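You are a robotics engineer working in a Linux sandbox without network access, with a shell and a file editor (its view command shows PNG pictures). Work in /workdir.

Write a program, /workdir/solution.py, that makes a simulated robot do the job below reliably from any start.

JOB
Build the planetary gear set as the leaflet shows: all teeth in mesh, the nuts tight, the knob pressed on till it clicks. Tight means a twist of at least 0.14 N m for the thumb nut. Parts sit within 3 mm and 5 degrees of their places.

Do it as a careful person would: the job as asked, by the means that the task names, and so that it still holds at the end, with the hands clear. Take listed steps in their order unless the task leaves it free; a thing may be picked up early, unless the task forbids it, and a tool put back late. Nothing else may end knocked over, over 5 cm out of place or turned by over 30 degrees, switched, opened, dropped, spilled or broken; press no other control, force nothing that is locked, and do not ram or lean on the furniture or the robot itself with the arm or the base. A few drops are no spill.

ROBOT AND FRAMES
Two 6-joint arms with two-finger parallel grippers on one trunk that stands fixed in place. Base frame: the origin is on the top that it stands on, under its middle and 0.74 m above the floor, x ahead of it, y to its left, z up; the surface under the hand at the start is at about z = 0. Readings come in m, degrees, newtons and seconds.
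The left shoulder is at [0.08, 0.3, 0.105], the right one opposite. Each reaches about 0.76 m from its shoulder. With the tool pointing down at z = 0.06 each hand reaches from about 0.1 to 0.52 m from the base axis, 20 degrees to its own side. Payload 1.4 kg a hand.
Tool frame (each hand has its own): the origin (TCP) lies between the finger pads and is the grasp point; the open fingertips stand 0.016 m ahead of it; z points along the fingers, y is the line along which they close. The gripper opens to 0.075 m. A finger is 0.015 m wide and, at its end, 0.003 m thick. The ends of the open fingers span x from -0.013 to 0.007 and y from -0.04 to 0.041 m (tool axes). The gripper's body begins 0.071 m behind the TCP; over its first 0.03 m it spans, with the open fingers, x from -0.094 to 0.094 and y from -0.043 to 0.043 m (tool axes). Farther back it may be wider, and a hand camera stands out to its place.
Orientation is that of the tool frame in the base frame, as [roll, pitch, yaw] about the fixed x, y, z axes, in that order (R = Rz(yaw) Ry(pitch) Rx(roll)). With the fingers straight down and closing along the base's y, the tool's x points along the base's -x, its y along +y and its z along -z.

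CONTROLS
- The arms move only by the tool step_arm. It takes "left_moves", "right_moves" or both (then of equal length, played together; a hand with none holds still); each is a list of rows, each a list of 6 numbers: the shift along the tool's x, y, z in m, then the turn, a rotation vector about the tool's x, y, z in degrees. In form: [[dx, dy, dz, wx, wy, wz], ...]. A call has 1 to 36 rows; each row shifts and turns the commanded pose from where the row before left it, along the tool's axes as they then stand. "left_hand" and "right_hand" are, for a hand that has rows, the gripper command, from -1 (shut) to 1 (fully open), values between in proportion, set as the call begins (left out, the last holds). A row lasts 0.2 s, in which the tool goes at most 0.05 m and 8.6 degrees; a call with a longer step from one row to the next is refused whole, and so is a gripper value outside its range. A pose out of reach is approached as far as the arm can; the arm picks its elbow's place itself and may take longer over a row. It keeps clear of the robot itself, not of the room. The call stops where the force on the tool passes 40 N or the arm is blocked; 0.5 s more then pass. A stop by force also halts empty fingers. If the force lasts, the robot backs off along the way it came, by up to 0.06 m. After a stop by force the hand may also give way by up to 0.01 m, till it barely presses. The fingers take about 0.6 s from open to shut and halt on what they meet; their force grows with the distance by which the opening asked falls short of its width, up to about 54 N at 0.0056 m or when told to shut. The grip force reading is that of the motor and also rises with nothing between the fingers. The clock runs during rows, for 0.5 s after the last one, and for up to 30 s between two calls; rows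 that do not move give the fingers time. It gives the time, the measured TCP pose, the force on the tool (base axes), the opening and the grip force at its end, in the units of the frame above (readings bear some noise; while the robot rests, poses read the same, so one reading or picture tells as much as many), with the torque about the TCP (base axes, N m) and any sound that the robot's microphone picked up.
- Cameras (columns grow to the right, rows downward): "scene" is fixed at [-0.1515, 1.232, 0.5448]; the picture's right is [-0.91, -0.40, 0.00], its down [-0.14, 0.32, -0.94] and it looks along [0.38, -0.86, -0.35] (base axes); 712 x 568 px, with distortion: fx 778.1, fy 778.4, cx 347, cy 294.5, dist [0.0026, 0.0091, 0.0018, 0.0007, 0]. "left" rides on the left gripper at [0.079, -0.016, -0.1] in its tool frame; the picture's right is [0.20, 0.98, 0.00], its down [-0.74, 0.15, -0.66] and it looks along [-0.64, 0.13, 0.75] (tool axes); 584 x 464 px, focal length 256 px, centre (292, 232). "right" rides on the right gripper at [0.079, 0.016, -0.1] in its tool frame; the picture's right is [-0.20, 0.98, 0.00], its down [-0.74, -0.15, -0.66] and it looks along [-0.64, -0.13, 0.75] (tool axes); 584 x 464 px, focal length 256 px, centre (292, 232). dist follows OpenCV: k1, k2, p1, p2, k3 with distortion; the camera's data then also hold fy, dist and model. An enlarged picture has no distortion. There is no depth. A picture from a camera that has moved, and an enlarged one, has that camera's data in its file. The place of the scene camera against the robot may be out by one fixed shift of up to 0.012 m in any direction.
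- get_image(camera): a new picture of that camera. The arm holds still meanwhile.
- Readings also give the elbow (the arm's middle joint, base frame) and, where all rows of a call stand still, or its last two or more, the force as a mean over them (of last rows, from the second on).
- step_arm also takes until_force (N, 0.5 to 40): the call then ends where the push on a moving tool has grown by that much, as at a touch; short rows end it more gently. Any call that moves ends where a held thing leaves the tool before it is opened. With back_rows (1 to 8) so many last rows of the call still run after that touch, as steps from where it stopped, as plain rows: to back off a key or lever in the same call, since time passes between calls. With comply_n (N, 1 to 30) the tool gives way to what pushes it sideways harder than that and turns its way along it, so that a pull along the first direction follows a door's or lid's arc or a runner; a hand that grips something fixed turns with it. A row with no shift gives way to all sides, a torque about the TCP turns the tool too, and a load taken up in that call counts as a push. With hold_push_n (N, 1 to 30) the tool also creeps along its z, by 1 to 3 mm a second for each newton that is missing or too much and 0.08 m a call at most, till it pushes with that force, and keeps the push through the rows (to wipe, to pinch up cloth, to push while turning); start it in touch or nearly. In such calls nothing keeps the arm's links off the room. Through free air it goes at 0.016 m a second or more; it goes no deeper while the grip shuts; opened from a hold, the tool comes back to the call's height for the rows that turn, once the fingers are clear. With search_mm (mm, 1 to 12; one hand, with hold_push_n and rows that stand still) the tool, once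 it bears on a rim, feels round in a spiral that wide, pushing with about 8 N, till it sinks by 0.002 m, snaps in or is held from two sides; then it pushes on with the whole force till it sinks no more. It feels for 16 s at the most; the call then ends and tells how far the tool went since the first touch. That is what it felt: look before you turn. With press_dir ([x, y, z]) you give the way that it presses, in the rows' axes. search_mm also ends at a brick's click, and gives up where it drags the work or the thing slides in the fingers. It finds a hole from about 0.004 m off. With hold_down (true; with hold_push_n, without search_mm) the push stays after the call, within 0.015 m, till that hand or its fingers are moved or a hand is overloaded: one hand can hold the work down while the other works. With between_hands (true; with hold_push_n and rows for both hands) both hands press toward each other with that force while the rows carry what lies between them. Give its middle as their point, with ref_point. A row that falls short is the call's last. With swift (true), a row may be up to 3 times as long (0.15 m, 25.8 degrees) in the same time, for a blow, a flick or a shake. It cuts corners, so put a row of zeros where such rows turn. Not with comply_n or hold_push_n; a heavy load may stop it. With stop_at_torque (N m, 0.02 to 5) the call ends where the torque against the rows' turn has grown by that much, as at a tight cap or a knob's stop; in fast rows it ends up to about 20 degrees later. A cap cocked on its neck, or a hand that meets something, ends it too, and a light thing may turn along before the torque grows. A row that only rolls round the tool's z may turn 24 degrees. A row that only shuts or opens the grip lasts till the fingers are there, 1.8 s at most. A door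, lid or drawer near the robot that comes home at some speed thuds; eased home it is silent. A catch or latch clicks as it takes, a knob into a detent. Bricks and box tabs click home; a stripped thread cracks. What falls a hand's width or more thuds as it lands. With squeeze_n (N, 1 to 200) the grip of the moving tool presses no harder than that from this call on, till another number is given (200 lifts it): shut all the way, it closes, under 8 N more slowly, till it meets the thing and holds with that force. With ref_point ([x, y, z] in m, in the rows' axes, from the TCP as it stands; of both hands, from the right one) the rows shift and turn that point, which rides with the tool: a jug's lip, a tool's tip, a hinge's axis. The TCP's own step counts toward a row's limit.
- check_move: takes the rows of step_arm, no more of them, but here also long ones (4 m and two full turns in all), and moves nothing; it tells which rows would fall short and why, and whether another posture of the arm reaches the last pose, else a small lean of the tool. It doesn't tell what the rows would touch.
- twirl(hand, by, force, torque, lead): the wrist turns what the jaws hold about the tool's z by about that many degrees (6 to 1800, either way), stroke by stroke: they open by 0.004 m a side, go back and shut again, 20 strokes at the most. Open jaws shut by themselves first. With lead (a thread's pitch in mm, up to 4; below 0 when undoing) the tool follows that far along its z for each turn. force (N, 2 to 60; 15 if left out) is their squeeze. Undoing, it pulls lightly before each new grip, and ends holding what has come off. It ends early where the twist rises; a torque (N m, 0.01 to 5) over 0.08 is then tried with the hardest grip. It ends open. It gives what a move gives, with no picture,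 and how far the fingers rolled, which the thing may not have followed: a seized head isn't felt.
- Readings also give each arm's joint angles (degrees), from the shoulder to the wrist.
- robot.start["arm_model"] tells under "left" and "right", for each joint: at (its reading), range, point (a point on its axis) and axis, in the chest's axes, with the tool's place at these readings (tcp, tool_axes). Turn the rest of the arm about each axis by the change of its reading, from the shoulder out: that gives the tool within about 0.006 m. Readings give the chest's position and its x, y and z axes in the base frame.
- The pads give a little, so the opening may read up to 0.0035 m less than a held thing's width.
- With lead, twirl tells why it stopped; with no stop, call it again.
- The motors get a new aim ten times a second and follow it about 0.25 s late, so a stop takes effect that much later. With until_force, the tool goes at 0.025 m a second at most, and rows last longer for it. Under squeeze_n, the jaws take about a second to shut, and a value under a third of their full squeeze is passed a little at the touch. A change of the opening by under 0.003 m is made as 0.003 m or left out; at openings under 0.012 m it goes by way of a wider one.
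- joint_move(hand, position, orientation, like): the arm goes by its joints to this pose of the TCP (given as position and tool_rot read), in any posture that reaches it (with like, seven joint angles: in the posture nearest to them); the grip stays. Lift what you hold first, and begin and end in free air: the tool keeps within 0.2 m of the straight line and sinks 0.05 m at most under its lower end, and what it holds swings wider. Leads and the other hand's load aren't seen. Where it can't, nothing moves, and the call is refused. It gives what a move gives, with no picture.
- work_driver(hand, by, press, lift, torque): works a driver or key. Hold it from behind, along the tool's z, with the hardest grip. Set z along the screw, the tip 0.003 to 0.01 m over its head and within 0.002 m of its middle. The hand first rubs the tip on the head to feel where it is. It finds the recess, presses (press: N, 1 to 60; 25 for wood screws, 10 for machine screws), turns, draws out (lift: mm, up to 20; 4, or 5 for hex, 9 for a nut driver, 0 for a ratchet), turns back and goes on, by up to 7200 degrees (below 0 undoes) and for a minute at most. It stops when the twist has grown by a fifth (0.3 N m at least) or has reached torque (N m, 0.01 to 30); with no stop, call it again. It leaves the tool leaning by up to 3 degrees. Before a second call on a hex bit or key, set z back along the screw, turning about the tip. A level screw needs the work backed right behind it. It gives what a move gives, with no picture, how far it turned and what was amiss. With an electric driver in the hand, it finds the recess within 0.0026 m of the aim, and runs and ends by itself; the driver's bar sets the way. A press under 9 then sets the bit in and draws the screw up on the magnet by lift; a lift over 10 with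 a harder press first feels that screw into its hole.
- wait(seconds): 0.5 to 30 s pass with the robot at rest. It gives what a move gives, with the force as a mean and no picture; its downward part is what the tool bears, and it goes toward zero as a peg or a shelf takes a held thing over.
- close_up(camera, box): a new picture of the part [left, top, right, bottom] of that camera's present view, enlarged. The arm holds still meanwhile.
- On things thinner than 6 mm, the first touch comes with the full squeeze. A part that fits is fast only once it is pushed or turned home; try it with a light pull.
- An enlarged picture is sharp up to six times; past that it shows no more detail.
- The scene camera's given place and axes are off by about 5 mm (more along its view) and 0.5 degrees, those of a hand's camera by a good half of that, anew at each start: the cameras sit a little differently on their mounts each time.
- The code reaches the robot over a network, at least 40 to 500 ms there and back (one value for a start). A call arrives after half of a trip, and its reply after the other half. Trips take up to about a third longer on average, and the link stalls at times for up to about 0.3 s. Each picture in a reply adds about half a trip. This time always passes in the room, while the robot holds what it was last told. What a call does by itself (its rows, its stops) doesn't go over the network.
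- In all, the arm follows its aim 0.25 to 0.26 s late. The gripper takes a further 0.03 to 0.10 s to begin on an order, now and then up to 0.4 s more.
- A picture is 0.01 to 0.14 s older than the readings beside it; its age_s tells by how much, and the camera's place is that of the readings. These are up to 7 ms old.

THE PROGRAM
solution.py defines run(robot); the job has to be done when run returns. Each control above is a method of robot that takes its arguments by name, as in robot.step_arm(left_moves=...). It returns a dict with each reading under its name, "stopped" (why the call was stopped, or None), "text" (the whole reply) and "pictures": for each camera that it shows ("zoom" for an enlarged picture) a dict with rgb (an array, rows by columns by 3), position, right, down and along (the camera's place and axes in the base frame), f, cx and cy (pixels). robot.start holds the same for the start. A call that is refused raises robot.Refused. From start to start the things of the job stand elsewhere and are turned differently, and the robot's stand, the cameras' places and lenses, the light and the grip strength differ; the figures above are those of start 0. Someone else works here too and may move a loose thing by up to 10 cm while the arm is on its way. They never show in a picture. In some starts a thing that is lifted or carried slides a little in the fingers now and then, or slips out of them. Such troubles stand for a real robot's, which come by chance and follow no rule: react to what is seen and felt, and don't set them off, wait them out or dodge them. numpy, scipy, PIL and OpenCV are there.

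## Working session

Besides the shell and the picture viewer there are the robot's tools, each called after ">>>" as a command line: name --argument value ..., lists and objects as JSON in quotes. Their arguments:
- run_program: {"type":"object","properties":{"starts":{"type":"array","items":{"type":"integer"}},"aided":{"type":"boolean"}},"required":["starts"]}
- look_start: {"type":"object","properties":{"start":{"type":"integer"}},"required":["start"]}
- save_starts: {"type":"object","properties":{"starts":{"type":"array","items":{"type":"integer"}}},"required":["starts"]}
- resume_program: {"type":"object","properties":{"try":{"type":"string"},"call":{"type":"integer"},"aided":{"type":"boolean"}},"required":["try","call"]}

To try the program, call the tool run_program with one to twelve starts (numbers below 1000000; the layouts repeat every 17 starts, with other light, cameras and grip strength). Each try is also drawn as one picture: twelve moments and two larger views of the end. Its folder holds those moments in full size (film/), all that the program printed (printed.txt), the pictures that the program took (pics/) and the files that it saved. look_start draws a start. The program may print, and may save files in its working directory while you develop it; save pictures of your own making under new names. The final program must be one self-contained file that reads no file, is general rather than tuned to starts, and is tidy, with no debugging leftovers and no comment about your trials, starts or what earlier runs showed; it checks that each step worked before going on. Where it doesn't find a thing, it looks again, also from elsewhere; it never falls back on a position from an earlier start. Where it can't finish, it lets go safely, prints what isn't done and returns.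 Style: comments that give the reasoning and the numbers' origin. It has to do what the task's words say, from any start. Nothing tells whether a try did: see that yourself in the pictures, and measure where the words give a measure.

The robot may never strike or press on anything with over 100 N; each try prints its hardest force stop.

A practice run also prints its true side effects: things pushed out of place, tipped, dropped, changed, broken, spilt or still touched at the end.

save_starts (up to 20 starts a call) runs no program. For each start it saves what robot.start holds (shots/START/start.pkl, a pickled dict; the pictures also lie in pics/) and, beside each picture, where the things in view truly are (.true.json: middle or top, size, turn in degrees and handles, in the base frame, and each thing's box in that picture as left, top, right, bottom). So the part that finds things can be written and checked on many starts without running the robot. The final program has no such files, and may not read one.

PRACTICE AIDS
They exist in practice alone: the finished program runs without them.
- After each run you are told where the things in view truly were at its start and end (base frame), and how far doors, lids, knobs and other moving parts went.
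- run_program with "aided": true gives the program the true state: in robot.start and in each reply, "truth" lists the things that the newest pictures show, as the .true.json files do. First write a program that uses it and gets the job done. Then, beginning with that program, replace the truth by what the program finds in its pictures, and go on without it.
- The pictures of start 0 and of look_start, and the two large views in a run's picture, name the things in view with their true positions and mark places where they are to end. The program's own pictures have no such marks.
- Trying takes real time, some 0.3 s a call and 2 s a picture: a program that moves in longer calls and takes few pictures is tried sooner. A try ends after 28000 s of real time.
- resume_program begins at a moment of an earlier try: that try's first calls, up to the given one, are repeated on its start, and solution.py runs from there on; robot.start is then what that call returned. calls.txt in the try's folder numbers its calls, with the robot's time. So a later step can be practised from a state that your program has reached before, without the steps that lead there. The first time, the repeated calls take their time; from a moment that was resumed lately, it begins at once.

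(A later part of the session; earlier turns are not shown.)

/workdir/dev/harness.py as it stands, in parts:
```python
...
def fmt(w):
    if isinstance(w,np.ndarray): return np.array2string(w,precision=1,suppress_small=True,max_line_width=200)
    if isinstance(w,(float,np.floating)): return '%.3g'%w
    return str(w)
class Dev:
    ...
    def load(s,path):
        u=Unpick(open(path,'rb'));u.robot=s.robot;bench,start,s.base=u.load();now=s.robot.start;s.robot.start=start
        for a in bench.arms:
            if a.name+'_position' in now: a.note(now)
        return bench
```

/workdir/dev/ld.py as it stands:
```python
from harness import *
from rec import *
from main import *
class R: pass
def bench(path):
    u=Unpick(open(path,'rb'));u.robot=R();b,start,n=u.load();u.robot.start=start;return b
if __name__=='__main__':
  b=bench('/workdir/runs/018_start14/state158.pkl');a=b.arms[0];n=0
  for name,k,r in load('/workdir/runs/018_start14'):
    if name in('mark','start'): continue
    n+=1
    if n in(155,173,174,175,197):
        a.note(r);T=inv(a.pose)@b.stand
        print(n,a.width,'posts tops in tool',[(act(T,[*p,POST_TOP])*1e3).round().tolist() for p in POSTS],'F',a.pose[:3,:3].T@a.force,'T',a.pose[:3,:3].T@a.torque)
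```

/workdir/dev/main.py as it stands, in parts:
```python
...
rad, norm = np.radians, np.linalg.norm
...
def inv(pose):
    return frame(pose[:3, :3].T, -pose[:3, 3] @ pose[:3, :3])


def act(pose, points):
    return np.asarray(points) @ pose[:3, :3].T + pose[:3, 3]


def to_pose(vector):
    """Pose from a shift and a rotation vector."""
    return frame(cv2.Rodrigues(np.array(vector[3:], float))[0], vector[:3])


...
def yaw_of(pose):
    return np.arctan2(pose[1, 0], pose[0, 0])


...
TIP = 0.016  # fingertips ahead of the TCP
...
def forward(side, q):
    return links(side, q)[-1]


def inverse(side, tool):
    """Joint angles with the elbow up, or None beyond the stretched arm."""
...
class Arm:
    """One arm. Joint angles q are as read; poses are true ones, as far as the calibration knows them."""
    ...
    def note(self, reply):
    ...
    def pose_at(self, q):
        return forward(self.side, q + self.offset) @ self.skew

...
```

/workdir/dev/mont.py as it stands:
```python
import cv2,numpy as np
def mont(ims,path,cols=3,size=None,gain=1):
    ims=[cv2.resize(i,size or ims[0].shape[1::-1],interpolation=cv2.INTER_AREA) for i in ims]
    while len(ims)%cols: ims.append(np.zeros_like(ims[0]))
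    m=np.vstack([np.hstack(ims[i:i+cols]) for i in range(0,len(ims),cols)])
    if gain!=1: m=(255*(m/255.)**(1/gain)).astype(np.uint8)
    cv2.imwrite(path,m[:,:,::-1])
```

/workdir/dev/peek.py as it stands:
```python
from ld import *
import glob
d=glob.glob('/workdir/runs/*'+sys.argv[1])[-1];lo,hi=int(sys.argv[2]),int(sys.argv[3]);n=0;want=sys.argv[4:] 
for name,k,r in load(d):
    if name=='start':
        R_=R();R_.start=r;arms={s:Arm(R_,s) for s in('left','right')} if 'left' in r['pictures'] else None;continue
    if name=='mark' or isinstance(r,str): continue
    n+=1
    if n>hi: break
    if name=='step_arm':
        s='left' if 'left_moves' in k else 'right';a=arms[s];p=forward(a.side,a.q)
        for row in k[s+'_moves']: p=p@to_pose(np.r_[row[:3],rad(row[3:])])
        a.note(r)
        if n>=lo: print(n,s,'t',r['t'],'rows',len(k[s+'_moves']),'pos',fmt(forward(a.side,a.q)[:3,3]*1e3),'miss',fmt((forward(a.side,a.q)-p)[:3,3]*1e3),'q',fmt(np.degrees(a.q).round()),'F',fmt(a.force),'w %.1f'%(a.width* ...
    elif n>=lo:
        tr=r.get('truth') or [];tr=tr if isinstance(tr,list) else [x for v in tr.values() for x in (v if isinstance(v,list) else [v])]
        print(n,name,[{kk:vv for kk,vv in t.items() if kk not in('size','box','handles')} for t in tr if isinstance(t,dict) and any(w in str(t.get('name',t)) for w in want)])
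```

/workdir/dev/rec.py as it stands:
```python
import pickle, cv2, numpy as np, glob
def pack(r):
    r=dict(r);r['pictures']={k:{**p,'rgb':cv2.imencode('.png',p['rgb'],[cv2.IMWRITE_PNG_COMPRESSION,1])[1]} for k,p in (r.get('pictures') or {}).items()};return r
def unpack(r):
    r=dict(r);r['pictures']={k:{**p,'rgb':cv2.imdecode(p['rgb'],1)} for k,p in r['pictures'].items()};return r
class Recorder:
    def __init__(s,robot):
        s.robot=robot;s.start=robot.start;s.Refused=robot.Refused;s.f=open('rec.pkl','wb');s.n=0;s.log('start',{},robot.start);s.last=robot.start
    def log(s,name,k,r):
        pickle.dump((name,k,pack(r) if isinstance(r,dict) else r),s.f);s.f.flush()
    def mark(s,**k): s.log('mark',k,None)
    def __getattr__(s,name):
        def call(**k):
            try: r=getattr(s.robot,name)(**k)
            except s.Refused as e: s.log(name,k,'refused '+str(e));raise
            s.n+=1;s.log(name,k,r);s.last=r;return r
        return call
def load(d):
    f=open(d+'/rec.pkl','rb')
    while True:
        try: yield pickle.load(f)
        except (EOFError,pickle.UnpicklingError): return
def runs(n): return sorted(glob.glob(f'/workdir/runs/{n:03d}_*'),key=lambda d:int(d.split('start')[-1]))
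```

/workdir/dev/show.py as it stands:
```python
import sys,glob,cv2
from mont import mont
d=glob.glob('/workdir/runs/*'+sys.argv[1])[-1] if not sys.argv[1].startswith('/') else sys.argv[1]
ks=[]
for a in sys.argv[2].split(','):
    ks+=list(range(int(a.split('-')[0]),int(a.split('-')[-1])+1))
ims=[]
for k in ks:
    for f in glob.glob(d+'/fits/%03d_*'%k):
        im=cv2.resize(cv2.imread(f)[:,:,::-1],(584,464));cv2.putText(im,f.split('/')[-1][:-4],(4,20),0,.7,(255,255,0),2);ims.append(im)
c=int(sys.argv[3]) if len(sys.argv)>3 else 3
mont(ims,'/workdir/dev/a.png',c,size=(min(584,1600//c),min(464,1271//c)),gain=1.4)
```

```bash
cd /workdir/runs; awk '/######## job 18/{p=1} p' 033_start79/log.txt | grep -v 'things' | cut -c1-150 | head -50; echo ---; grep -n -B22 -A32 'slipped' 033_start69/log.txt | grep -v things | cut -c1-150
```

```text
931 ######## job 18 knob t 1.64e+03 real 6.96e+03
931 ==== pick knob left [151.  514.4] r 0.233 tilt 0
933 sight knob [-2.3 -1.5  0.8] z 0.825 q0.93 n156 #202
935 sight knob [-0.1 -0.2  0.1] z 0.971 q0.90 n168 #203
937 at grasp [-0.1 -0.8 -0.5] [-0.4 -1.2 -0.6]
938 closed 41 [ 0.5 -0.8 -0.6] [-0.1  0.6  0.2]
940 held knob [-0.1  0.6 -0.2] lean 0.588 slid 0.865 [-0.1  0.6 -0.2] 0.612 q0.86 n156 #204
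942 stand [ 0.8 -1.6  0.4 -0.9 -1.5  0.6] q0.87 n252 #205
943 held knob [ 0.  -0.1 -0. ] lean 0.149 slid 0.608 [-0.5  0.1  1.2] 1.74 q0.79 n156 #206
947 gate 63 [ 0.   0.3 67.7] [-1.   0.3 -0.8]
948   sink 1.44 owed 2.44 [ 0.8 -0.1  0.7]
949   sink -1.48 owed 1.96 [-0.3  0.3  0.7]
949 gate 60 [-0.   1.8 55.5] [-0.3  0.3  0.7]
950   sink -0.919 owed 0.0805 [ 0.9 -0.7  2.5]
950 seat 53 [-0.3  1.3 -0.9] [ 0.9 -0.7  2.5] [ 1. -1.  2.]
953 stand [-0.4 -0.1  0.6 -1.4 -1.7  2.1] q0.90 n240 #207
954 seen knob [-0.1  0.9 -0.6] z 53.1 q0.90 n156 #208
956 stand [-0.   0.5  0.5 -1.2 -1.   0.6] q0.89 n263 #209
957 seen knob [ 1.5 -1.6 -2.8] z 50.8 q0.19 n137 #210
957 TROUBLE the knob is not where it was
960 look #211
960 found stand [ 0.6  1.   0.   0.   0.  -2.3] q0.74 n223 #212
962 stand [-0.7 -0.7  0.4  0.2 -1.3  3.4] q0.88 n256 #213
963 seen knob [ 1.2 -1.9 -0.6] z 52.9 q0.19 n140 #214
963 TROUBLE the knob is not where it was
966 look #215
966 found stand [ 0.6  1.7  0.   0.   0.  -2.5] q0.85 n267 #216
968 stand [-0.7 -1.9  0.   1.2 -1.8  2.2] q0.88 n253 #217
969 seen knob [-2.8 -2.1 -1.3] z 51.7 q0.15 n135 #218
969 TROUBLE the knob is not where it was
972 look #219
972 found stand [0.3 1.5 0.  0.  0.  0.4] q0.86 n230 #220
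974 stand [ 0.5 -1.6  0.2  0.9 -1.7 -4.1] q0.89 n256 #221
975 seen knob [ 1.  -1.5 -0.8] z 52.5 q0.14 n139 #222
975 TROUBLE the knob is not where it was
978 look #223
978 found stand [-0.4  1.   0.   0.   0.   4.6] q0.88 n259 #224
---
86-253 at grasp [-0.3 -0.3  1.1] [-1.3 -1.3  5.5]
87-254 closed 20.3 [-0.7  0.2  1.1] [-0.6  0.3  5.5]
88-256 held bearing [ 0.4 -0.2 -0.4] lean 0.888 slid 0.793 [ 0.6 -0.2 -0.6] 1.17 q0.77 n151 #40
89-258 stand [-0.5  2.1  0.3  4.2  3.7  4.2] q0.87 n475 #41
90-259 held bearing [ 0.1 -0.  -0. ] lean 0.589 slid 0.709 [ 0.1 -0.  -0. ] 0.651 q0.69 n151 #42
91-264 gate 76 [ 0.4  0.9 82.9] [-1.8 -0.6 -0.4]
92-265   sink 47 owed -1.85 [ 2.5 -0.3  0.6]
93-266   sink 34.5 owed -2.36 [ 5.1 -0.1  1. ]
94-267   sink 22.1 owed -2.77 [ 3.9 -0.   0.6]
95-268   sink 10.2 owed -2.67 [ 3.4 -0.2  0.4]
96-269   sink 0.642 owed -1.03 [1.3 0.1 0.6]
97-269 seat 22 [ 0.2 -1.2  0.6] [1.3 0.1 0.6] [-3.  0.  1.]
98-272 stand [-0.3 -0.2  0.2  3.4  3.6 -0.4] q0.86 n526 #43
99-273 seen bearing [ 1.   0.2 -1.4] z 20.9 q0.89 n154 #44
100-273 checkpoint 273
101-273 ######## job 4 bearing t 328 real 811
102-273 ==== pick bearing right [ 376.  -167.1] r 0.343 tilt 0
103-275 sight bearing [-2.6  0.1 -0.1] z -0.0602 q0.89 n178 #45
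104-277 sight bearing [-0.4  0.3  0.2] z 0.189 q0.79 n178 #46
105-279 at grasp [ 0.5 -0.1  0.7] [-0.8  0.   2. ]
106-280 closed 20.3 [0.5 0.4 0.8] [1.4 1.  1.9]
107-282 held bearing [-0.1 -0.2  0. ] lean 1.63 slid 0.722 [ 0.  -0.2 -0. ] 1.86 q0.73 n151 #47
108:283 TROUBLE the bearing slipped out
109-287 look #48
110-290 look #49
112-291 stand [ 0.9  1.4  0.3  0.9  3.  -1.4] q0.86 n404 #50
113-292 seen bearing [-3.   0.5 -2.1] z 20.3 q0.22 n152 #51
114-295 look #52
115-296 stand [ 0.2 -1.5 -0.6 -1.   2.5 -1.4] q0.87 n586 #53
116-297 seen bearing [-0.1 -3.1 -0.7] z 20.7 q0.20 n152 #54
117-300 look #55
118-301 stand [ 0.9  0.3 -0.3  0.2  2.7 -0.1] q0.79 n530 #56
119-302 seen bearing [-1.3 -0.7 -1.3] z 20.5 q0.20 n156 #57
120-302 ==== pick bearing right [ 362.4 -177.5] r 0.326 tilt 0
121-304 sight bearing [-2.2 -0.1 -1. ] z -1.01 q0.87 n178 #58
122-306 sight bearing [-0.   0.1  0.5] z -0.507 q0.78 n178 #59
123-309 at grasp [0.4 0.3 0.9] [-2.7 -2.5  2.1]
124-310 closed 20.7 [0.  0.5 1.1] [-0.7 -0.4  1.2]
125-312 held bearing [ 0.2 -0.3 -0.1] lean 1.93 slid 0.703 [ 0.3 -0.2 -0.2] 2.26 q0.68 n155 #60
126-314 stand [-1.2 -2.4  0.2 -0.3  2.9 -0.2] q0.90 n463 #61
127-315 held bearing [ 0.2  0.  -0.3] lean 0.988 slid 0.68 [ 0.4  0.1 -0.4] 1.56 q0.71 n153 #62
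128-319 gate 76 [ 0.6  0.  79.4] [-0.4  0.7 -1. ]
129-320   sink 52.8 owed 7.36 [1.5 0.4 4. ]
130-321   rocked 1.2 70.6 [-2.8 -0.  -0.8]
131-322   sink 39 owed 2.44 [ 0.2 -0.   0.7]
132-323   sink 26 owed 1.47 [0.1 0.  0.7]
133-324   sink 13.9 owed 1.36 [1.4 0.4 0.5]
134-325   sink 1.67 owed 1.09 [0.1 0.4 0.7]
135-326   sink -0.526 owed 1.57 [0.1 0.  0.8]
136-326 seat 22 [ 1.4  0.3 -0.5] [0.1 0.  0.8] [7. 5. 0.]
137-329 stand [-0.8  0.5  0.2 -0.3  2.2  1.4] q0.86 n515 #63
138-330 seen bearing [-0.1  0.4 -1.2] z 21.1 q0.86 n154 #64
139-330 checkpoint 330
140-330 ######## job 5 bearing t 395 real 1.01e+03
```

```bash
cd /workdir/dev; python3 show.py 033_start79 206,208,210,214,218,211 3; grep -n -B12 -A12 'TROUBLE the stand' ../runs/033_start69/log.txt | grep -v things | cut -c1-150; grep -h ' stand \[' ../runs/033_start69/log.txt | awk '{gsub(/[\[\]]/," ");if($3*$3+$4*$4>12||$8*$8>300)print}'
```

```text
375-773 stand [ 1.1 -0.2  0.3 -0.4  1.1  2.4] q0.82 n288 #169
376-774 held long spacer [-0.1  0.1 -0.5] lean 1.63 slid 0.765 [-1.  -0.2 -0.2] 3.08 q0.66 n86 #170
377-779 gate 76 [-0.3  0.6 75.6] [ 0.2  0.1 -1.6]
378-780   sink 44.9 owed 10.2 [5.6 0.  4.7]
379-781   rocked 1.2 68.5 [-4.3  0.  -1.3]
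380-782   sink 29.3 owed 1.84 [ 5.1 -0.   5. ]
381-783   sink 28.4 owed 12.8 [3.9 0.2 8.8]
382-784   rocked 2.2 48.1 [-4.6 -0.2  0. ]
383-785   sink 14.9 owed 7.72 [ 1.9 -0.7  5.7]
384-786   rocked 2.2 41.2 [-0.  -0.6  3.2]
385-788 stand [  1.8   1.7   1.2   0.4   0.5 -12.5] q0.20 n285 #171
386-789 stand [ 8.4  0.7  4.7  0.3 -1.5 10.8] q0.25 n310 #172
387:789 TROUBLE the stand is not where it was
388-790 ==== put down long spacer [ 300. -120.    0.]
389-792 held long spacer [ 1.   0.2 -0.2] lean 3.09 slid 0.86 [ 1.   0.2 -0. ] 3.28 q0.88 n86 #173
390-795   sink 20.7 owed 2.69 [-0.6 -0.4  0.8]
391-796   sink 18.6 owed 12.6 [1.3 1.6 7.9]
392-802 look #174
393-802 found stand [ 12.5  11.2   0.    0.    0.  102.8] q0.83 n379 #175
394-803 stand [-0.3 -0.   0.7  1.1  1.5 -0.4] q0.82 n357 #176
395-804 seen long spacer [-1.5  3.  -0.4] z 29.2 q0.32 n60 #177
396-807 look #178
397-808 stand [-0.1  0.1  1.  -1.9  2.8 -0.4] q0.82 n371 #179
398-809 seen long spacer [-4.8 -1.1 -0.2] z 29.8 q0.71 n63 #180
399-812 look #181
789 stand   8.4  0.7  4.7  0.3 -1.5 10.8  q0.25 n310 #172
802 found stand   12.5  11.2   0.    0.    0.  102.8  q0.83 n379 #175
```

View /workdir/dev/a.png

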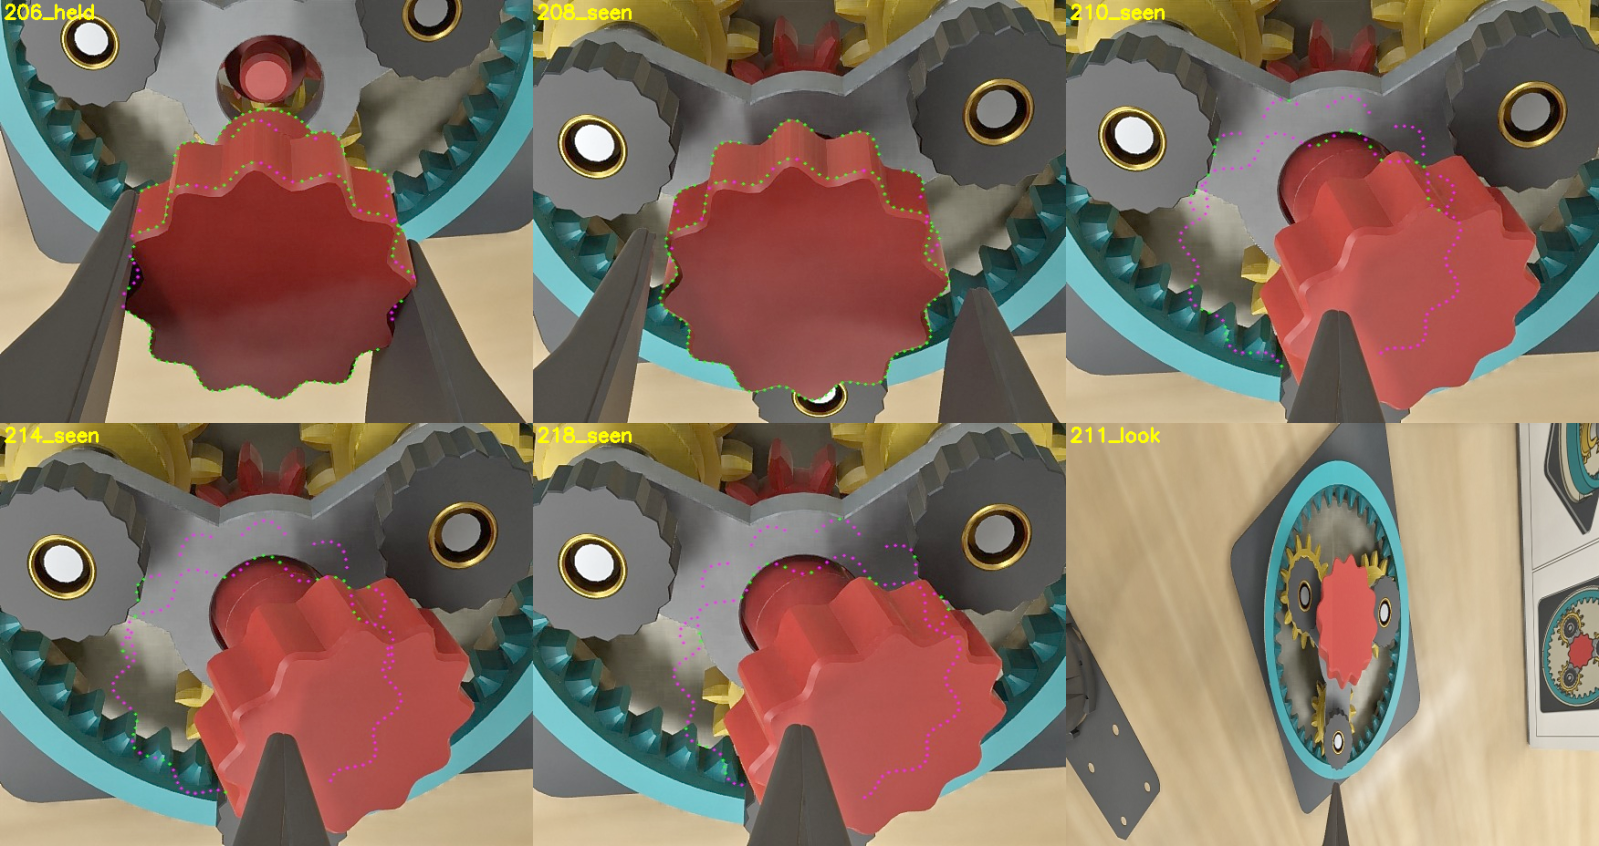

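```bash
cd /workdir/dev; python3 peek.py 033_start79 949 956; python3 - <<'E'
from ld import *
d='/workdir/runs/033_start79';b=bench(d+'/state931.pkl');a=b.builder;n=0
for name,k,r in load(d):
    if name in('mark','start'): continue
    n+=1
    if name=='step_arm' and 950<=n<=955:
        if n==955:
            p=forward(a.side,a.q)
            for row in k['left_moves']:
                p=p@to_pose(np.r_[row[:3],rad(row[3:])]);t=inv(b.stand)@a.pose_at(inverse(a.side,p));print('   ',fmt(act(t,(0,0,TIP))*1e3),round(np.degrees(yaw_of(t))))
        a.note(r);print(n,fmt(act(inv(b.stand)@a.pose,(0,0,TIP))*1e3),k.get('left_hand'),a.width,r.get('heard'))
    elif name=='step_arm' and 'left_moves' in k: a.note(r)
E
python3 peek.py 033_start69 773 789; python3 show.py 033_start69 169-172,177,180 3
```

```text
949 left t 1670.4 rows 3 pos [310.8 155.1 100.7] miss [ 0.5  0.  -0.5] q [30. 11. 98. 68. 91.  4.] F [-0.3  0.3  0.7] w 40.9  
950 left t 1671.7 rows 3 pos [310.5 155.4  97.2] miss [-0.3  0.3  0. ] q [30. 11. 98. 68. 91.  4.] F [ 0.9 -0.7  2.5] w 40.9  
951 left t 1673.3 rows 3 pos [310.9 155.2  97.1] miss [ 0.4 -0.2 -0.1] q [30. 11. 98. 68. 91.  4.] F [ 0.1 -0.4  0.7] w 46.9  
952 left t 1674.6 rows 3 pos [309.8 156.3 111.2] miss [-0.9  1.  -5.3] q [30. 11. 96. 71. 91.  4.] F [ 0.3  0.  -0.2] w 46.9  
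953 close_up []
954 close_up []
955 left t 1677.1 rows 3 pos [309.9 154.4 126.6] miss [ 0.7 -1.1  2.5] q [30. 10. 93. 74. 91.  6.] F [-1.1  0.5 -1.4] w 0.0  
956 close_up []
950 [ 0.8 -0.2 81.7] None 0.0409 None
951 [ 0.9  0.3 81.5] 0.2533333333333334 0.0469 None
952 [ 0.1 -0.9 95.7] None 0.0469 None
    [  0.9  -0.8 108.3] -105
    [  0.9  -0.8 108.3] -105
    [  0.9  -0.8 108.3] -105
955 [  2.1  -0.1 110.9] -1.0 0.0 None
773 close_up []
774 close_up []
775 right t 987.1 rows 3 pos [ 483.1 -341.9  111.7] miss [10.6 -0.5 -2.5] q [ -3.  43.  48.  85.  90. -30.] F [-2.9 -0.4 -2.9] w 13.0  
776 right t 988.3 rows 3 pos [ 476.1 -341.1  109.3] miss [ 4.   0.3 -4.9] q [ -2.  42.  50.  85.  91. -30.] F [-2.2 -0.4 -1. ] w 13.0  
777 right t 989.0 rows 2 pos [ 476.2 -341.1  109.4] miss [ 4.1  0.3 -4.8] q [ -2.  43.  50.  86.  91. -30.] F [ 0.2 -1.1 -2.2] w 13.0  
778 right t 989.9 rows 2 pos [ 470.9 -341.2  109.8] miss [-1.2  0.2 -4.4] q [ -2.  42.  51.  85.  91. -30.] F [6.7 0.6 1. ] w 13.0  
779 right t 990.6 rows 2 pos [ 471.3 -341.   109.9] miss [-0.8  0.4 -4.3] q [ -2.  42.  51.  85.  91. -30.] F [ 0.2  0.1 -1.6] w 13.0  
780 right t 992.2 rows 5 pos [ 465.2 -341.9  108.1] miss [-6.2 -0.9 10.2] q [ -2.  40.  55.  84.  91. -30.] F [5.6 0.  4.7] w 13.0  
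781 right t 996.8 rows 20 pos [ 461.4 -339.1  102.5] miss [-3.8  2.8 -5.6] q [ -2.  40.  56.  84.  91. -30.] F [-4.3  0.  -1.3] w 13.0  
782 right t 998.4 rows 5 pos [ 461.3 -339.9   92.3] miss [-0.2 -0.8  1.8] q [ -2.  40.  59.  82.  91. -30.] F [ 5.1 -0.   5. ] w 13.0  
783 right t 999.9 rows 5 pos [ 461.4 -338.6   91.5] miss [ 0.1  1.3 11.2] q [ -2.  38.  61.  80.  91. -30.] F [3.9 0.2 8.8] w 13.0  
784 right t 1004.5 rows 20 pos [ 455.  -343.7   81.8] miss [-6.4 -5.1 -9.7] q [ -2.  39.  62.  80.  92. -31.] F [-4.6 -0.2  0. ] w 13.2  
785 right t 1006.0 rows 5 pos [ 453.3 -345.3   77.5] miss [-1.7 -1.6  7.7] q [ -2.  39.  64.  79.  92. -30.] F [ 1.9 -0.7  5.7] w 13.2  
786 right t 1010.6 rows 20 pos [ 458.8 -345.1   75.1] miss [ 5.5  0.2 -2.4] q [ -2.  39.  64.  77.  93. -31.] F [-0.  -0.6  3.2] w 13.0  
787 right t 1013.0 rows 9 pos [ 480.5 -338.7  102.7] miss [  8.4   2.7 -19.5] q [ -3.  44.  49.  85.  89. -29.] F [-11.    0.9  -5.3] w 13.0  
788 close_up []
789 close_up []
```

View /workdir/dev/a.png

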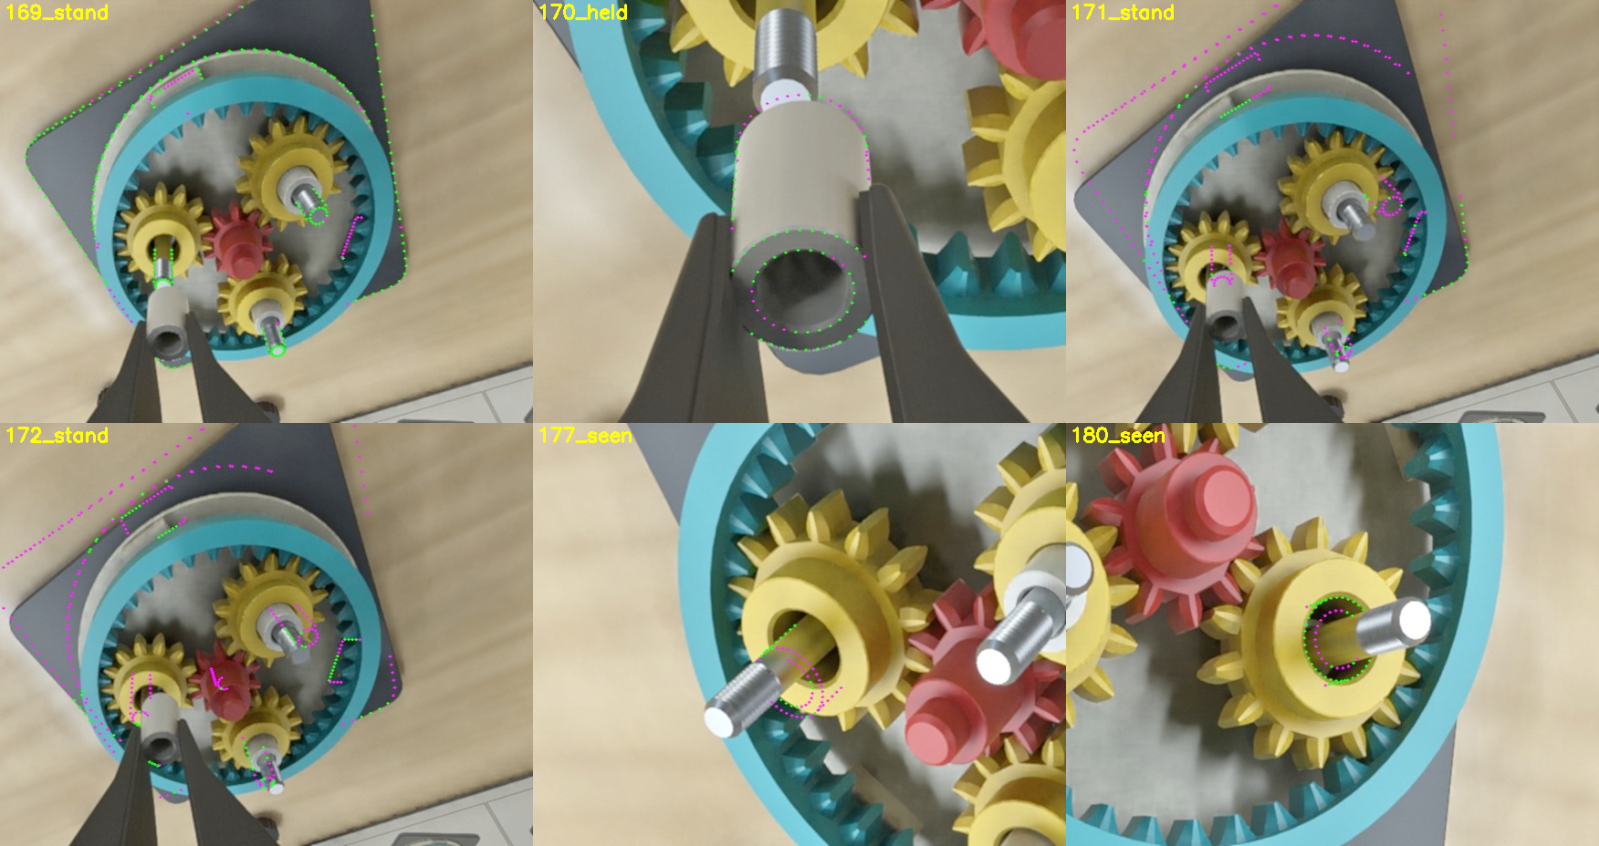

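```bash
cd /workdir/dev; cat > cmd.py <<'E'
from ld import *
import glob
d=glob.glob('/workdir/runs/*'+sys.argv[1])[-1];lo,hi=int(sys.argv[2]),int(sys.argv[3]);n=0
for name,k,r in load(d):
    if name=='start':
        R_=R();R_.start=r;arms={s:Arm(R_,s) for s in('left','right')};C={s:forward(a.side,a.q) for s,a in arms.items()};continue
    if name=='mark' or isinstance(r,str): continue
    n+=1
    if n>hi: break
    if name=='step_arm':
        s='left' if 'left_moves' in k else 'right';a=arms[s]
        for row in k[s+'_moves']: C[s]=C[s]@to_pose(np.r_[row[:3],rad(row[3:])])
        a.note(r);q=inverse(a.side,C[s])
        if n>=lo: print(n,s,'cmd-read',fmt((C[s]-forward(a.side,a.q))[:3,3]*1e3),'q',fmt(np.degrees(a.q)),'dq',q is not None and fmt(np.degrees(q-a.q)),'F',fmt(a.force),r['stopped'] or '',[l for l in r['text'].split('\n') if 'short' in l or 'reach' in l or 'limit' in l])
E
mv cmd.py cmdp.py; python3 cmdp.py 033_start69 760 792 | cut -c1-230
```

```text
760 right cmd-read [ 41.6 -71.3   1.2] q [ 0.4 27.4 75.8 72.2 90.5  3.1] dq [ -7.   15.4 -24.5  11.4   1.6 -21.8] F [ 0.   0.2 -2.5]  []
763 right cmd-read [ -6.2 -75.8  -9.9] q [22.6 41.7 54.6 80.1 90.6 38.1] dq [ -7.3  -2.9   7.6  -0.7   1.  -22. ] F [-2.4 -0.8 -0.9]  []
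765 right cmd-read [ -6.7 -79.4  -8. ] q [22.7 41.5 66.  70.2 90.7 38.2] dq [ -7.8  -3.1   7.4  -1.1   0.9 -22.6] F [ 1.7 -0.1  0.3]  []
767 right cmd-read [ -6.9 -79.2  -9. ] q [22.6 41.2 68.7 67.  90.5 37.7] dq [ -7.9  -2.7   7.   -0.9   0.7 -22.5] F [1.  0.1 0.4]  []
768 right cmd-read [ -7.3 -79.1  -9.6] q [22.6 41.3 68.7 66.8 90.4 37.7] dq [ -7.8  -2.5   6.9  -0.7   0.7 -22.3] F [1.2 0.3 1. ]  []
769 right cmd-read [ -7.5 -79.   -9.6] q [22.5 41.3 68.8 66.8 90.2 37.6] dq [ -7.7  -2.5   6.8  -0.6   0.9 -22.2] F [-0.2  0.3  0.2]  []
770 right cmd-read [ -4.4 -75.4  -7. ] q [22.3 40.7 57.8 78.1 90.2 37.5] dq [ -7.4  -2.2   5.7   0.3   0.9 -21.8] F [-1.9 -1.2 -0.6]  []
772 right cmd-read [ 54.9 -58.6  -3.6] q [ -2.8  38.2  52.6  84.6  89.7 -30. ] dq False F [ 0.4 -0.6  0.5]  []
775 right cmd-read [ 43.6 -57.8  -1.3] q [ -2.6  43.1  47.8  85.2  90.3 -30.3] dq False F [-2.9 -0.4 -2.9]  []
776 right cmd-read [ 40.1 -60.7   4.8] q [ -2.2  42.4  49.8  85.4  91.  -30.4] dq False F [-2.2 -0.4 -1. ]  []
777 right cmd-read [ 36.8 -61.6  10. ] q [ -2.2  42.5  49.6  85.5  90.9 -30.3] dq False F [ 0.2 -1.1 -2.2]  ['right hand out of reach, approached as far as the arm can: row 1 (row 1: joint 4 at its end (1 is at the shoulder); shor
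778 right cmd-read [ 38.8 -62.4  14.9] q [ -2.3  41.5  51.2  85.4  90.9 -30.3] dq False F [6.7 0.6 1. ]  ['right hand out of reach, approached as far as the arm can: row 1 (row 1: joint 4 at its end (1 is at the shoulder); short b
779 right cmd-read [ 40.2 -62.2  19. ] q [ -2.3  41.5  51.1  85.4  90.9 -30.3] dq False F [ 0.2  0.1 -1.6]  ['right hand out of reach, approached as far as the arm can: row 1 (row 1: joint 4 at its end (1 is at the shoulder); shor
780 right cmd-read [ 44.7 -62.1   8.9] q [ -2.4  39.7  54.7  83.9  90.9 -30.3] dq False F [5.6 0.  4.7]  []
781 right cmd-read [ 48.5 -64.9  14.5] q [ -2.   39.8  56.   83.8  91.  -30.5] dq False F [-4.3  0.  -1.3]  []
782 right cmd-read [ 47.4 -64.8  12.8] q [ -2.1  39.7  58.5  81.6  91.1 -30.3] dq False F [ 5.1 -0.   5. ]  []
783 right cmd-read [ 46.  -66.7   1.7] q [ -1.9  38.4  60.7  79.7  91.  -30.3] dq False F [3.9 0.2 8.8]  []
784 right cmd-read [ 52.4 -61.6  11.4] q [ -2.3  39.3  62.   79.9  92.  -30.6] dq False F [-4.6 -0.2  0. ]  []
785 right cmd-read [ 53.1 -60.4   3.8] q [ -2.3  38.9  63.7  78.7  92.5 -30.4] dq False F [ 1.9 -0.7  5.7]  []
786 right cmd-read [ 47.6 -60.6   6.2] q [ -2.2  38.6  64.4  76.7  92.6 -30.5] dq False F [-0.  -0.6  3.2]  []
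787 right cmd-read [ 43.2 -58.9  23.7] q [ -2.6  43.9  48.6  85.2  89.3 -29.4] dq False F [-11.    0.9  -5.3]  []
790 right cmd-read [ 44.5 -58.3  34. ] q [ -2.6  43.9  48.6  85.2  89.3 -29.4] dq False F [-12.1   0.3  -5.3]  ['right hand out of reach, approached as far as the arm can: row 1 (row 1: joint 4 at its end (1 is at the shoulder); s
791 right cmd-read [   1.4 -110.2   41.8] q [40.8 15.7 92.4 71.1 89.5 -4.9] dq [-15.2  -7.7   1.2  13.6  -0.1 -29.2] F [2.3 1.9 0.8]  []
```

```bash
cd /workdir/dev; wc -l src/*.py; cat src/10_math.py src/20_arm.py
```

```text
   105 src/10_math.py
   178 src/20_arm.py
   267 src/30_shapes.py
   203 src/40_vision.py
   141 src/45_blobs.py
   170 src/50_bench.py
    75 src/55_calib.py
   213 src/60_world.py
   399 src/70_handle.py
   333 src/80_build.py
  2084 total
import contextlib
import itertools

import cv2
import numpy as np
from scipy.optimize import least_squares
from scipy.spatial import ConvexHull
from scipy.spatial.transform import Rotation

# ---------------------------------------------------------------- poses (4 x 4 matrices)

rad, norm = np.radians, np.linalg.norm
TAU = 2 * np.pi
UP = np.array([0.0, 0.0, 1.0])


def frame(rotation=np.eye(3), position=(0, 0, 0)):
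    pose = np.eye(4)
    pose[:3, :3], pose[:3, 3] = rotation, position
    return pose


def shift(x, y, z):
    return frame(position=(x, y, z))


def turn(axis, angle):
    """Rotation about axis number 0, 1 or 2."""
    pose, i, j = np.eye(4), (axis + 1) % 3, (axis + 2) % 3
    pose[i, i] = pose[j, j] = np.cos(angle)
    pose[j, i] = np.sin(angle)
    pose[i, j] = -pose[j, i]
    return pose


def inv(pose):
    return frame(pose[:3, :3].T, -pose[:3, 3] @ pose[:3, :3])


def act(pose, points):
    return np.asarray(points) @ pose[:3, :3].T + pose[:3, 3]


def to_pose(vector):
    """Pose from a shift and a rotation vector."""
    return frame(cv2.Rodrigues(np.array(vector[3:], float))[0], vector[:3])


def to_vector(pose):
    return np.r_[pose[:3, 3], Rotation.from_matrix(pose[:3, :3]).as_rotvec()]


def standing(x, y, z=0.0, yaw=0.0):
    return shift(x, y, z) @ turn(2, yaw)


def yaw_of(pose):
    return np.arctan2(pose[1, 0], pose[0, 0])


def lean_of(pose):
    """Angle between the z axis of the pose and the vertical."""
    return np.arccos(np.clip(pose[2, 2], -1, 1))


def bearing_of(vector):
    return np.arctan2(vector[1], vector[0])


def polar(radius, angle):
    return np.stack([radius * np.cos(angle), radius * np.sin(angle)], -1)


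def wrap(angle, period=TAU):
    return (angle + period / 2) % period - period / 2


def levelled(pose):
    return standing(*pose[:3, 3], yaw_of(pose))


def grid(span, step):
    return np.array(list(itertools.product(np.arange(-span, span + step / 2, step), repeat=2)))


def between(start, end, share):
    return start @ to_pose(share * to_vector(inv(start) @ end))


def hand_pose(position, yaw, tilt=0.0):
    """Fingers down, the camera looking toward yaw; a tilt swings the fingers that way too, the pads staying upright."""
    return standing(*position, yaw) @ turn(1, np.pi - tilt)


def LOG(*words, **more):
    pass


class Trouble(Exception):
    """A step did not work out."""


class Astray(Trouble):
    """The stand is not where it was."""


# ---------------------------------------------------------------- the arms
# Link lengths and joint ranges are those of robot.start["arm_model"]; side is +1 for left, -1 for right.

UPPER_ARM, FOREARM, WRIST_LINK, HAND = 0.264, (0.245, 0.06), 0.074, (0.1663, -0.044)
# The elbow is straight at 14 degrees. Near there a millimetre of reach swings it by degrees, so it gets a wider margin.
RANGES = rad([[-148, 173], [-88, 118], [26, 175], [-88, 88], [2, 178], [-118, 118]])
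MARGINS = np.array([1, 1, 2.5, 1, 1, 1])
TIP = 0.016  # fingertips ahead of the TCP
FULL_OPENING = 0.075


def links(side, q):
    """Frames of shoulder, elbow, forearm end, wrist and tool."""
    shoulder = standing(0.06, 0.3 * side, 0.105, -side * q[0]) @ shift(0.02, 0, 0) @ turn(1, q[1])
    elbow = shoulder @ shift(0, 0, UPPER_ARM) @ turn(1, q[2] - np.pi / 2)
    end = elbow @ shift(FOREARM[0], 0, FOREARM[1]) @ turn(1, q[3])
    wrist = end @ shift(WRIST_LINK, 0, 0) @ turn(2, side * (q[4] - np.pi / 2))
    tool = wrist @ turn(0, -side * q[5]) @ shift(HAND[0], 0, HAND[1]) @ turn(1, np.pi / 2)
    return shoulder, elbow, end, wrist, tool


def forward(side, q):
    return links(side, q)[-1]


def inverse(side, tool):
    """Joint angles with the elbow up, or None beyond the stretched arm."""
    wrist = act(tool, (HAND[1], 0, -HAND[0])) - (0.06, 0.3 * side, 0.105)
    azimuth = bearing_of(wrist)
    hand = turn(2, -azimuth) @ tool @ turn(1, -np.pi / 2)
    pitch = wrap(np.arctan2(-hand[2, 0], hand[0, 0]) - np.pi / 2) + np.pi / 2
    out, up = norm(wrist[:2]) - 0.02 - WRIST_LINK * np.cos(pitch), wrist[2] + WRIST_LINK * np.sin(pitch)
    a, b, c = UPPER_ARM, np.hypot(*FOREARM), np.hypot(out, up)
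    if not a - b < c < a + b:
        return None
    q2 = np.arctan2(out, up) - np.arccos((a * a + c * c - b * b) / (2 * a * c))
    q3 = np.pi - np.arccos((a * a + b * b - c * c) / (2 * a * b)) + np.arctan2(FOREARM[1], FOREARM[0])
    return np.array([-side * azimuth, q2, q3, pitch - q2 - q3 + np.pi / 2,
                     np.pi / 2 + side * np.arcsin(np.clip(hand[1, 0], -1, 1)),
                     -side * np.arctan2(-hand[1, 2], hand[1, 1])])


def camera_frame(shot):
    axes = np.array([shot["right"], shot["down"], shot["along"]]).T
    return frame(Rotation.from_matrix(axes).as_matrix(), shot["position"])


class Arm:
    """One arm. Joint angles q are as read; poses are true ones, as far as the calibration knows them."""

    def __init__(self, robot, name):
        self.robot, self.name = robot, name
        self.side = 1 if name == "left" else -1
        self.base = np.array([0.06, 0.3 * self.side])
        self.offset, self.skew = np.zeros(6), np.eye(4)
        self.load = None  # the Thing in the fingers, with its pose in the tool's frame
        self.heard = ""
        self.note(robot.start)
        self.given_mount = inv(forward(self.side, self.q)) @ camera_frame(robot.start["pictures"][name])
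        self.mount, self.mount_quality = self.given_mount, 0.75

    def note(self, reply):
        def reading(key):
            return reply[self.name + "_" + key]
        rotation = Rotation.from_euler("xyz", reading("tool_rot"), degrees=True).as_matrix()
        self.q = inverse(self.side, frame(rotation, reading("position")))
        if self.q is None:
            self.q = rad(np.delete(reading("joint angles"), 2))
        self.width = reading("grip_width")
        self.force = np.array(reply.get(self.name + "_mean force", reading("force")))
        self.torque = np.array(reading("wrist_torque"))
        self.heard += str(reply.get("heard", ""))
        self.reply = reply

    def pose_at(self, q):
        return forward(self.side, q + self.offset) @ self.skew

    @property
    def pose(self):
        return self.pose_at(self.q)

    @property
    def camera(self):
        return self.pose @ self.mount

    def joints(self, pose, spare):
        """Joint readings that give this pose, or None if a joint would come closer to its stop than spare."""
        q = inverse(self.side, pose @ inv(self.skew))
        if q is None:
            return None
        q = q - self.offset
        return q if np.all((q > RANGES[:, 0] + spare * MARGINS) & (q < RANGES[:, 1] - spare)) else None

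    def step(self, rows, opening=None, expected=None, **options):
        """Plays rows. Tells whether the expected kind of stop came; any other stop is trouble."""
        options[self.name + "_moves"] = np.array(rows, float).tolist()
        if opening is not None:
            options[self.name + "_hand"] = float(np.clip(2 * opening / FULL_OPENING - 1, -1, 1))
        try:
            reply = self.robot.step_arm(**options)
        except self.robot.Refused as refusal:
            raise Trouble("a move was refused: %s" % refusal)
        self.note(reply)
        if self.load and self.width < 0.004:
            raise Trouble("the %s slipped out" % self.load.shape.name)
        if reply["stopped"] and not (expected and expected in reply["stopped"]):
            raise Trouble(reply["stopped"])
        return bool(reply["stopped"])

    def rows(self, path, stride):
        """Rows along straight joint-space legs, none longer than stride or 8 degrees."""
        rows, start = [], self.q
        for end in path:
            count = 1
            while True:
                poses = [forward(self.side, start + (end - start) * k / count) for k in range(count + 1)]
                leg = [to_vector(inv(a) @ b) for a, b in zip(poses, poses[1:])]
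                excess = max(max(norm(row[:3]) / stride, norm(row[3:]) / rad(8)) for row in leg)
                if excess <= 1:
                    break
                count = max(count + 1, int(count * excess))
            rows += [np.r_[row[:3], np.degrees(row[3:])] for row in leg]
            start = end
        return rows

    def follow(self, path, stride=0.035, rest=0, **options):
        """Plays a path of joint angles, then rest still rows."""
        if any(q is None for q in path):
            raise Trouble("the %s arm can't reach" % self.name)
        rows = self.rows(path, stride) + [np.zeros(6)] * rest
        return any(self.step(rows[first:first + 36], **options) for first in range(0, len(rows), 36))

    def permits(self, path):
        """Whether the robot's guard against meeting itself would let the arm follow these joint angles."""
        legs = [np.linspace(a, b, 6)[1:] for a, b in zip([self.q] + path, path) if a is not b]
        poses = [forward(self.side, q) for q in np.vstack([self.q] + legs)]
        rows = [(to_vector(inv(a) @ b) * np.repeat([1, 180 / np.pi], 3)).tolist() for a, b in zip(poses, poses[1:])]
        try:
            return self.name + " hand would fall short" not in self.robot.check_move(**{self.name + "_moves": rows})
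        except self.robot.Refused:
            return False

    def line_to(self, pose):
        """Joint angles along the straight way from here to a pose."""
        start = self.pose
        count = 1 + int(norm(pose[:3, 3] - start[:3, 3]) / 0.015 + norm(to_vector(inv(start) @ pose)[3:]) / 0.1)
        return [self.joints(between(start, pose, (k + 1) / count), rad(-2)) for k in range(count)]

    def glide(self, pose, stride=0.015, rest=1, **options):
        return self.follow(self.line_to(pose), stride, rest, **options)

    def settle(self, pose, sideways, upward, tries=5):
        """The joints' friction leaves the hand a little off its aim: the rest is commanded until it is there."""
        for _ in range(tries):
            miss = pose[:3, 3] - self.pose[:3, 3]
            if norm(miss[:2]) < sideways and abs(miss[2]) < upward and norm(to_vector(inv(pose) @ self.pose)[3:]) < rad(0.7):
                return
            self.glide(pose)

    def sink(self, depth):
        """Goes straight down by depth, or till it bears on something: free, the hand trails by 5 mm at most."""
        goal, owed = self.pose[2, 3] - depth, 0
        while self.pose[2, 3] > goal + 0.001 and owed < 0.005:
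            aim = shift(0, 0, -min(self.pose[2, 3] - goal + 0.001, 0.012)) @ self.pose
            self.glide(aim, 0.005, 2)
            owed += self.pose[2, 3] - aim[2, 3]
            LOG('  sink', (self.pose[2, 3] - goal) * 1e3, 'owed', owed * 1e3, self.force)

    def ease(self):
        """Takes a downward push off. The arm yields 1 to 2 mm for each newton, so this never lifts it clear."""
        for _ in range(5):
            if self.force[2] < 3.5:
                return
            self.glide(shift(0, 0, 0.0008 * self.force[2]) @ self.pose, 0.005, 2)

    def grip(self, opening):
        self.step(np.zeros((3, 6)), opening)
```

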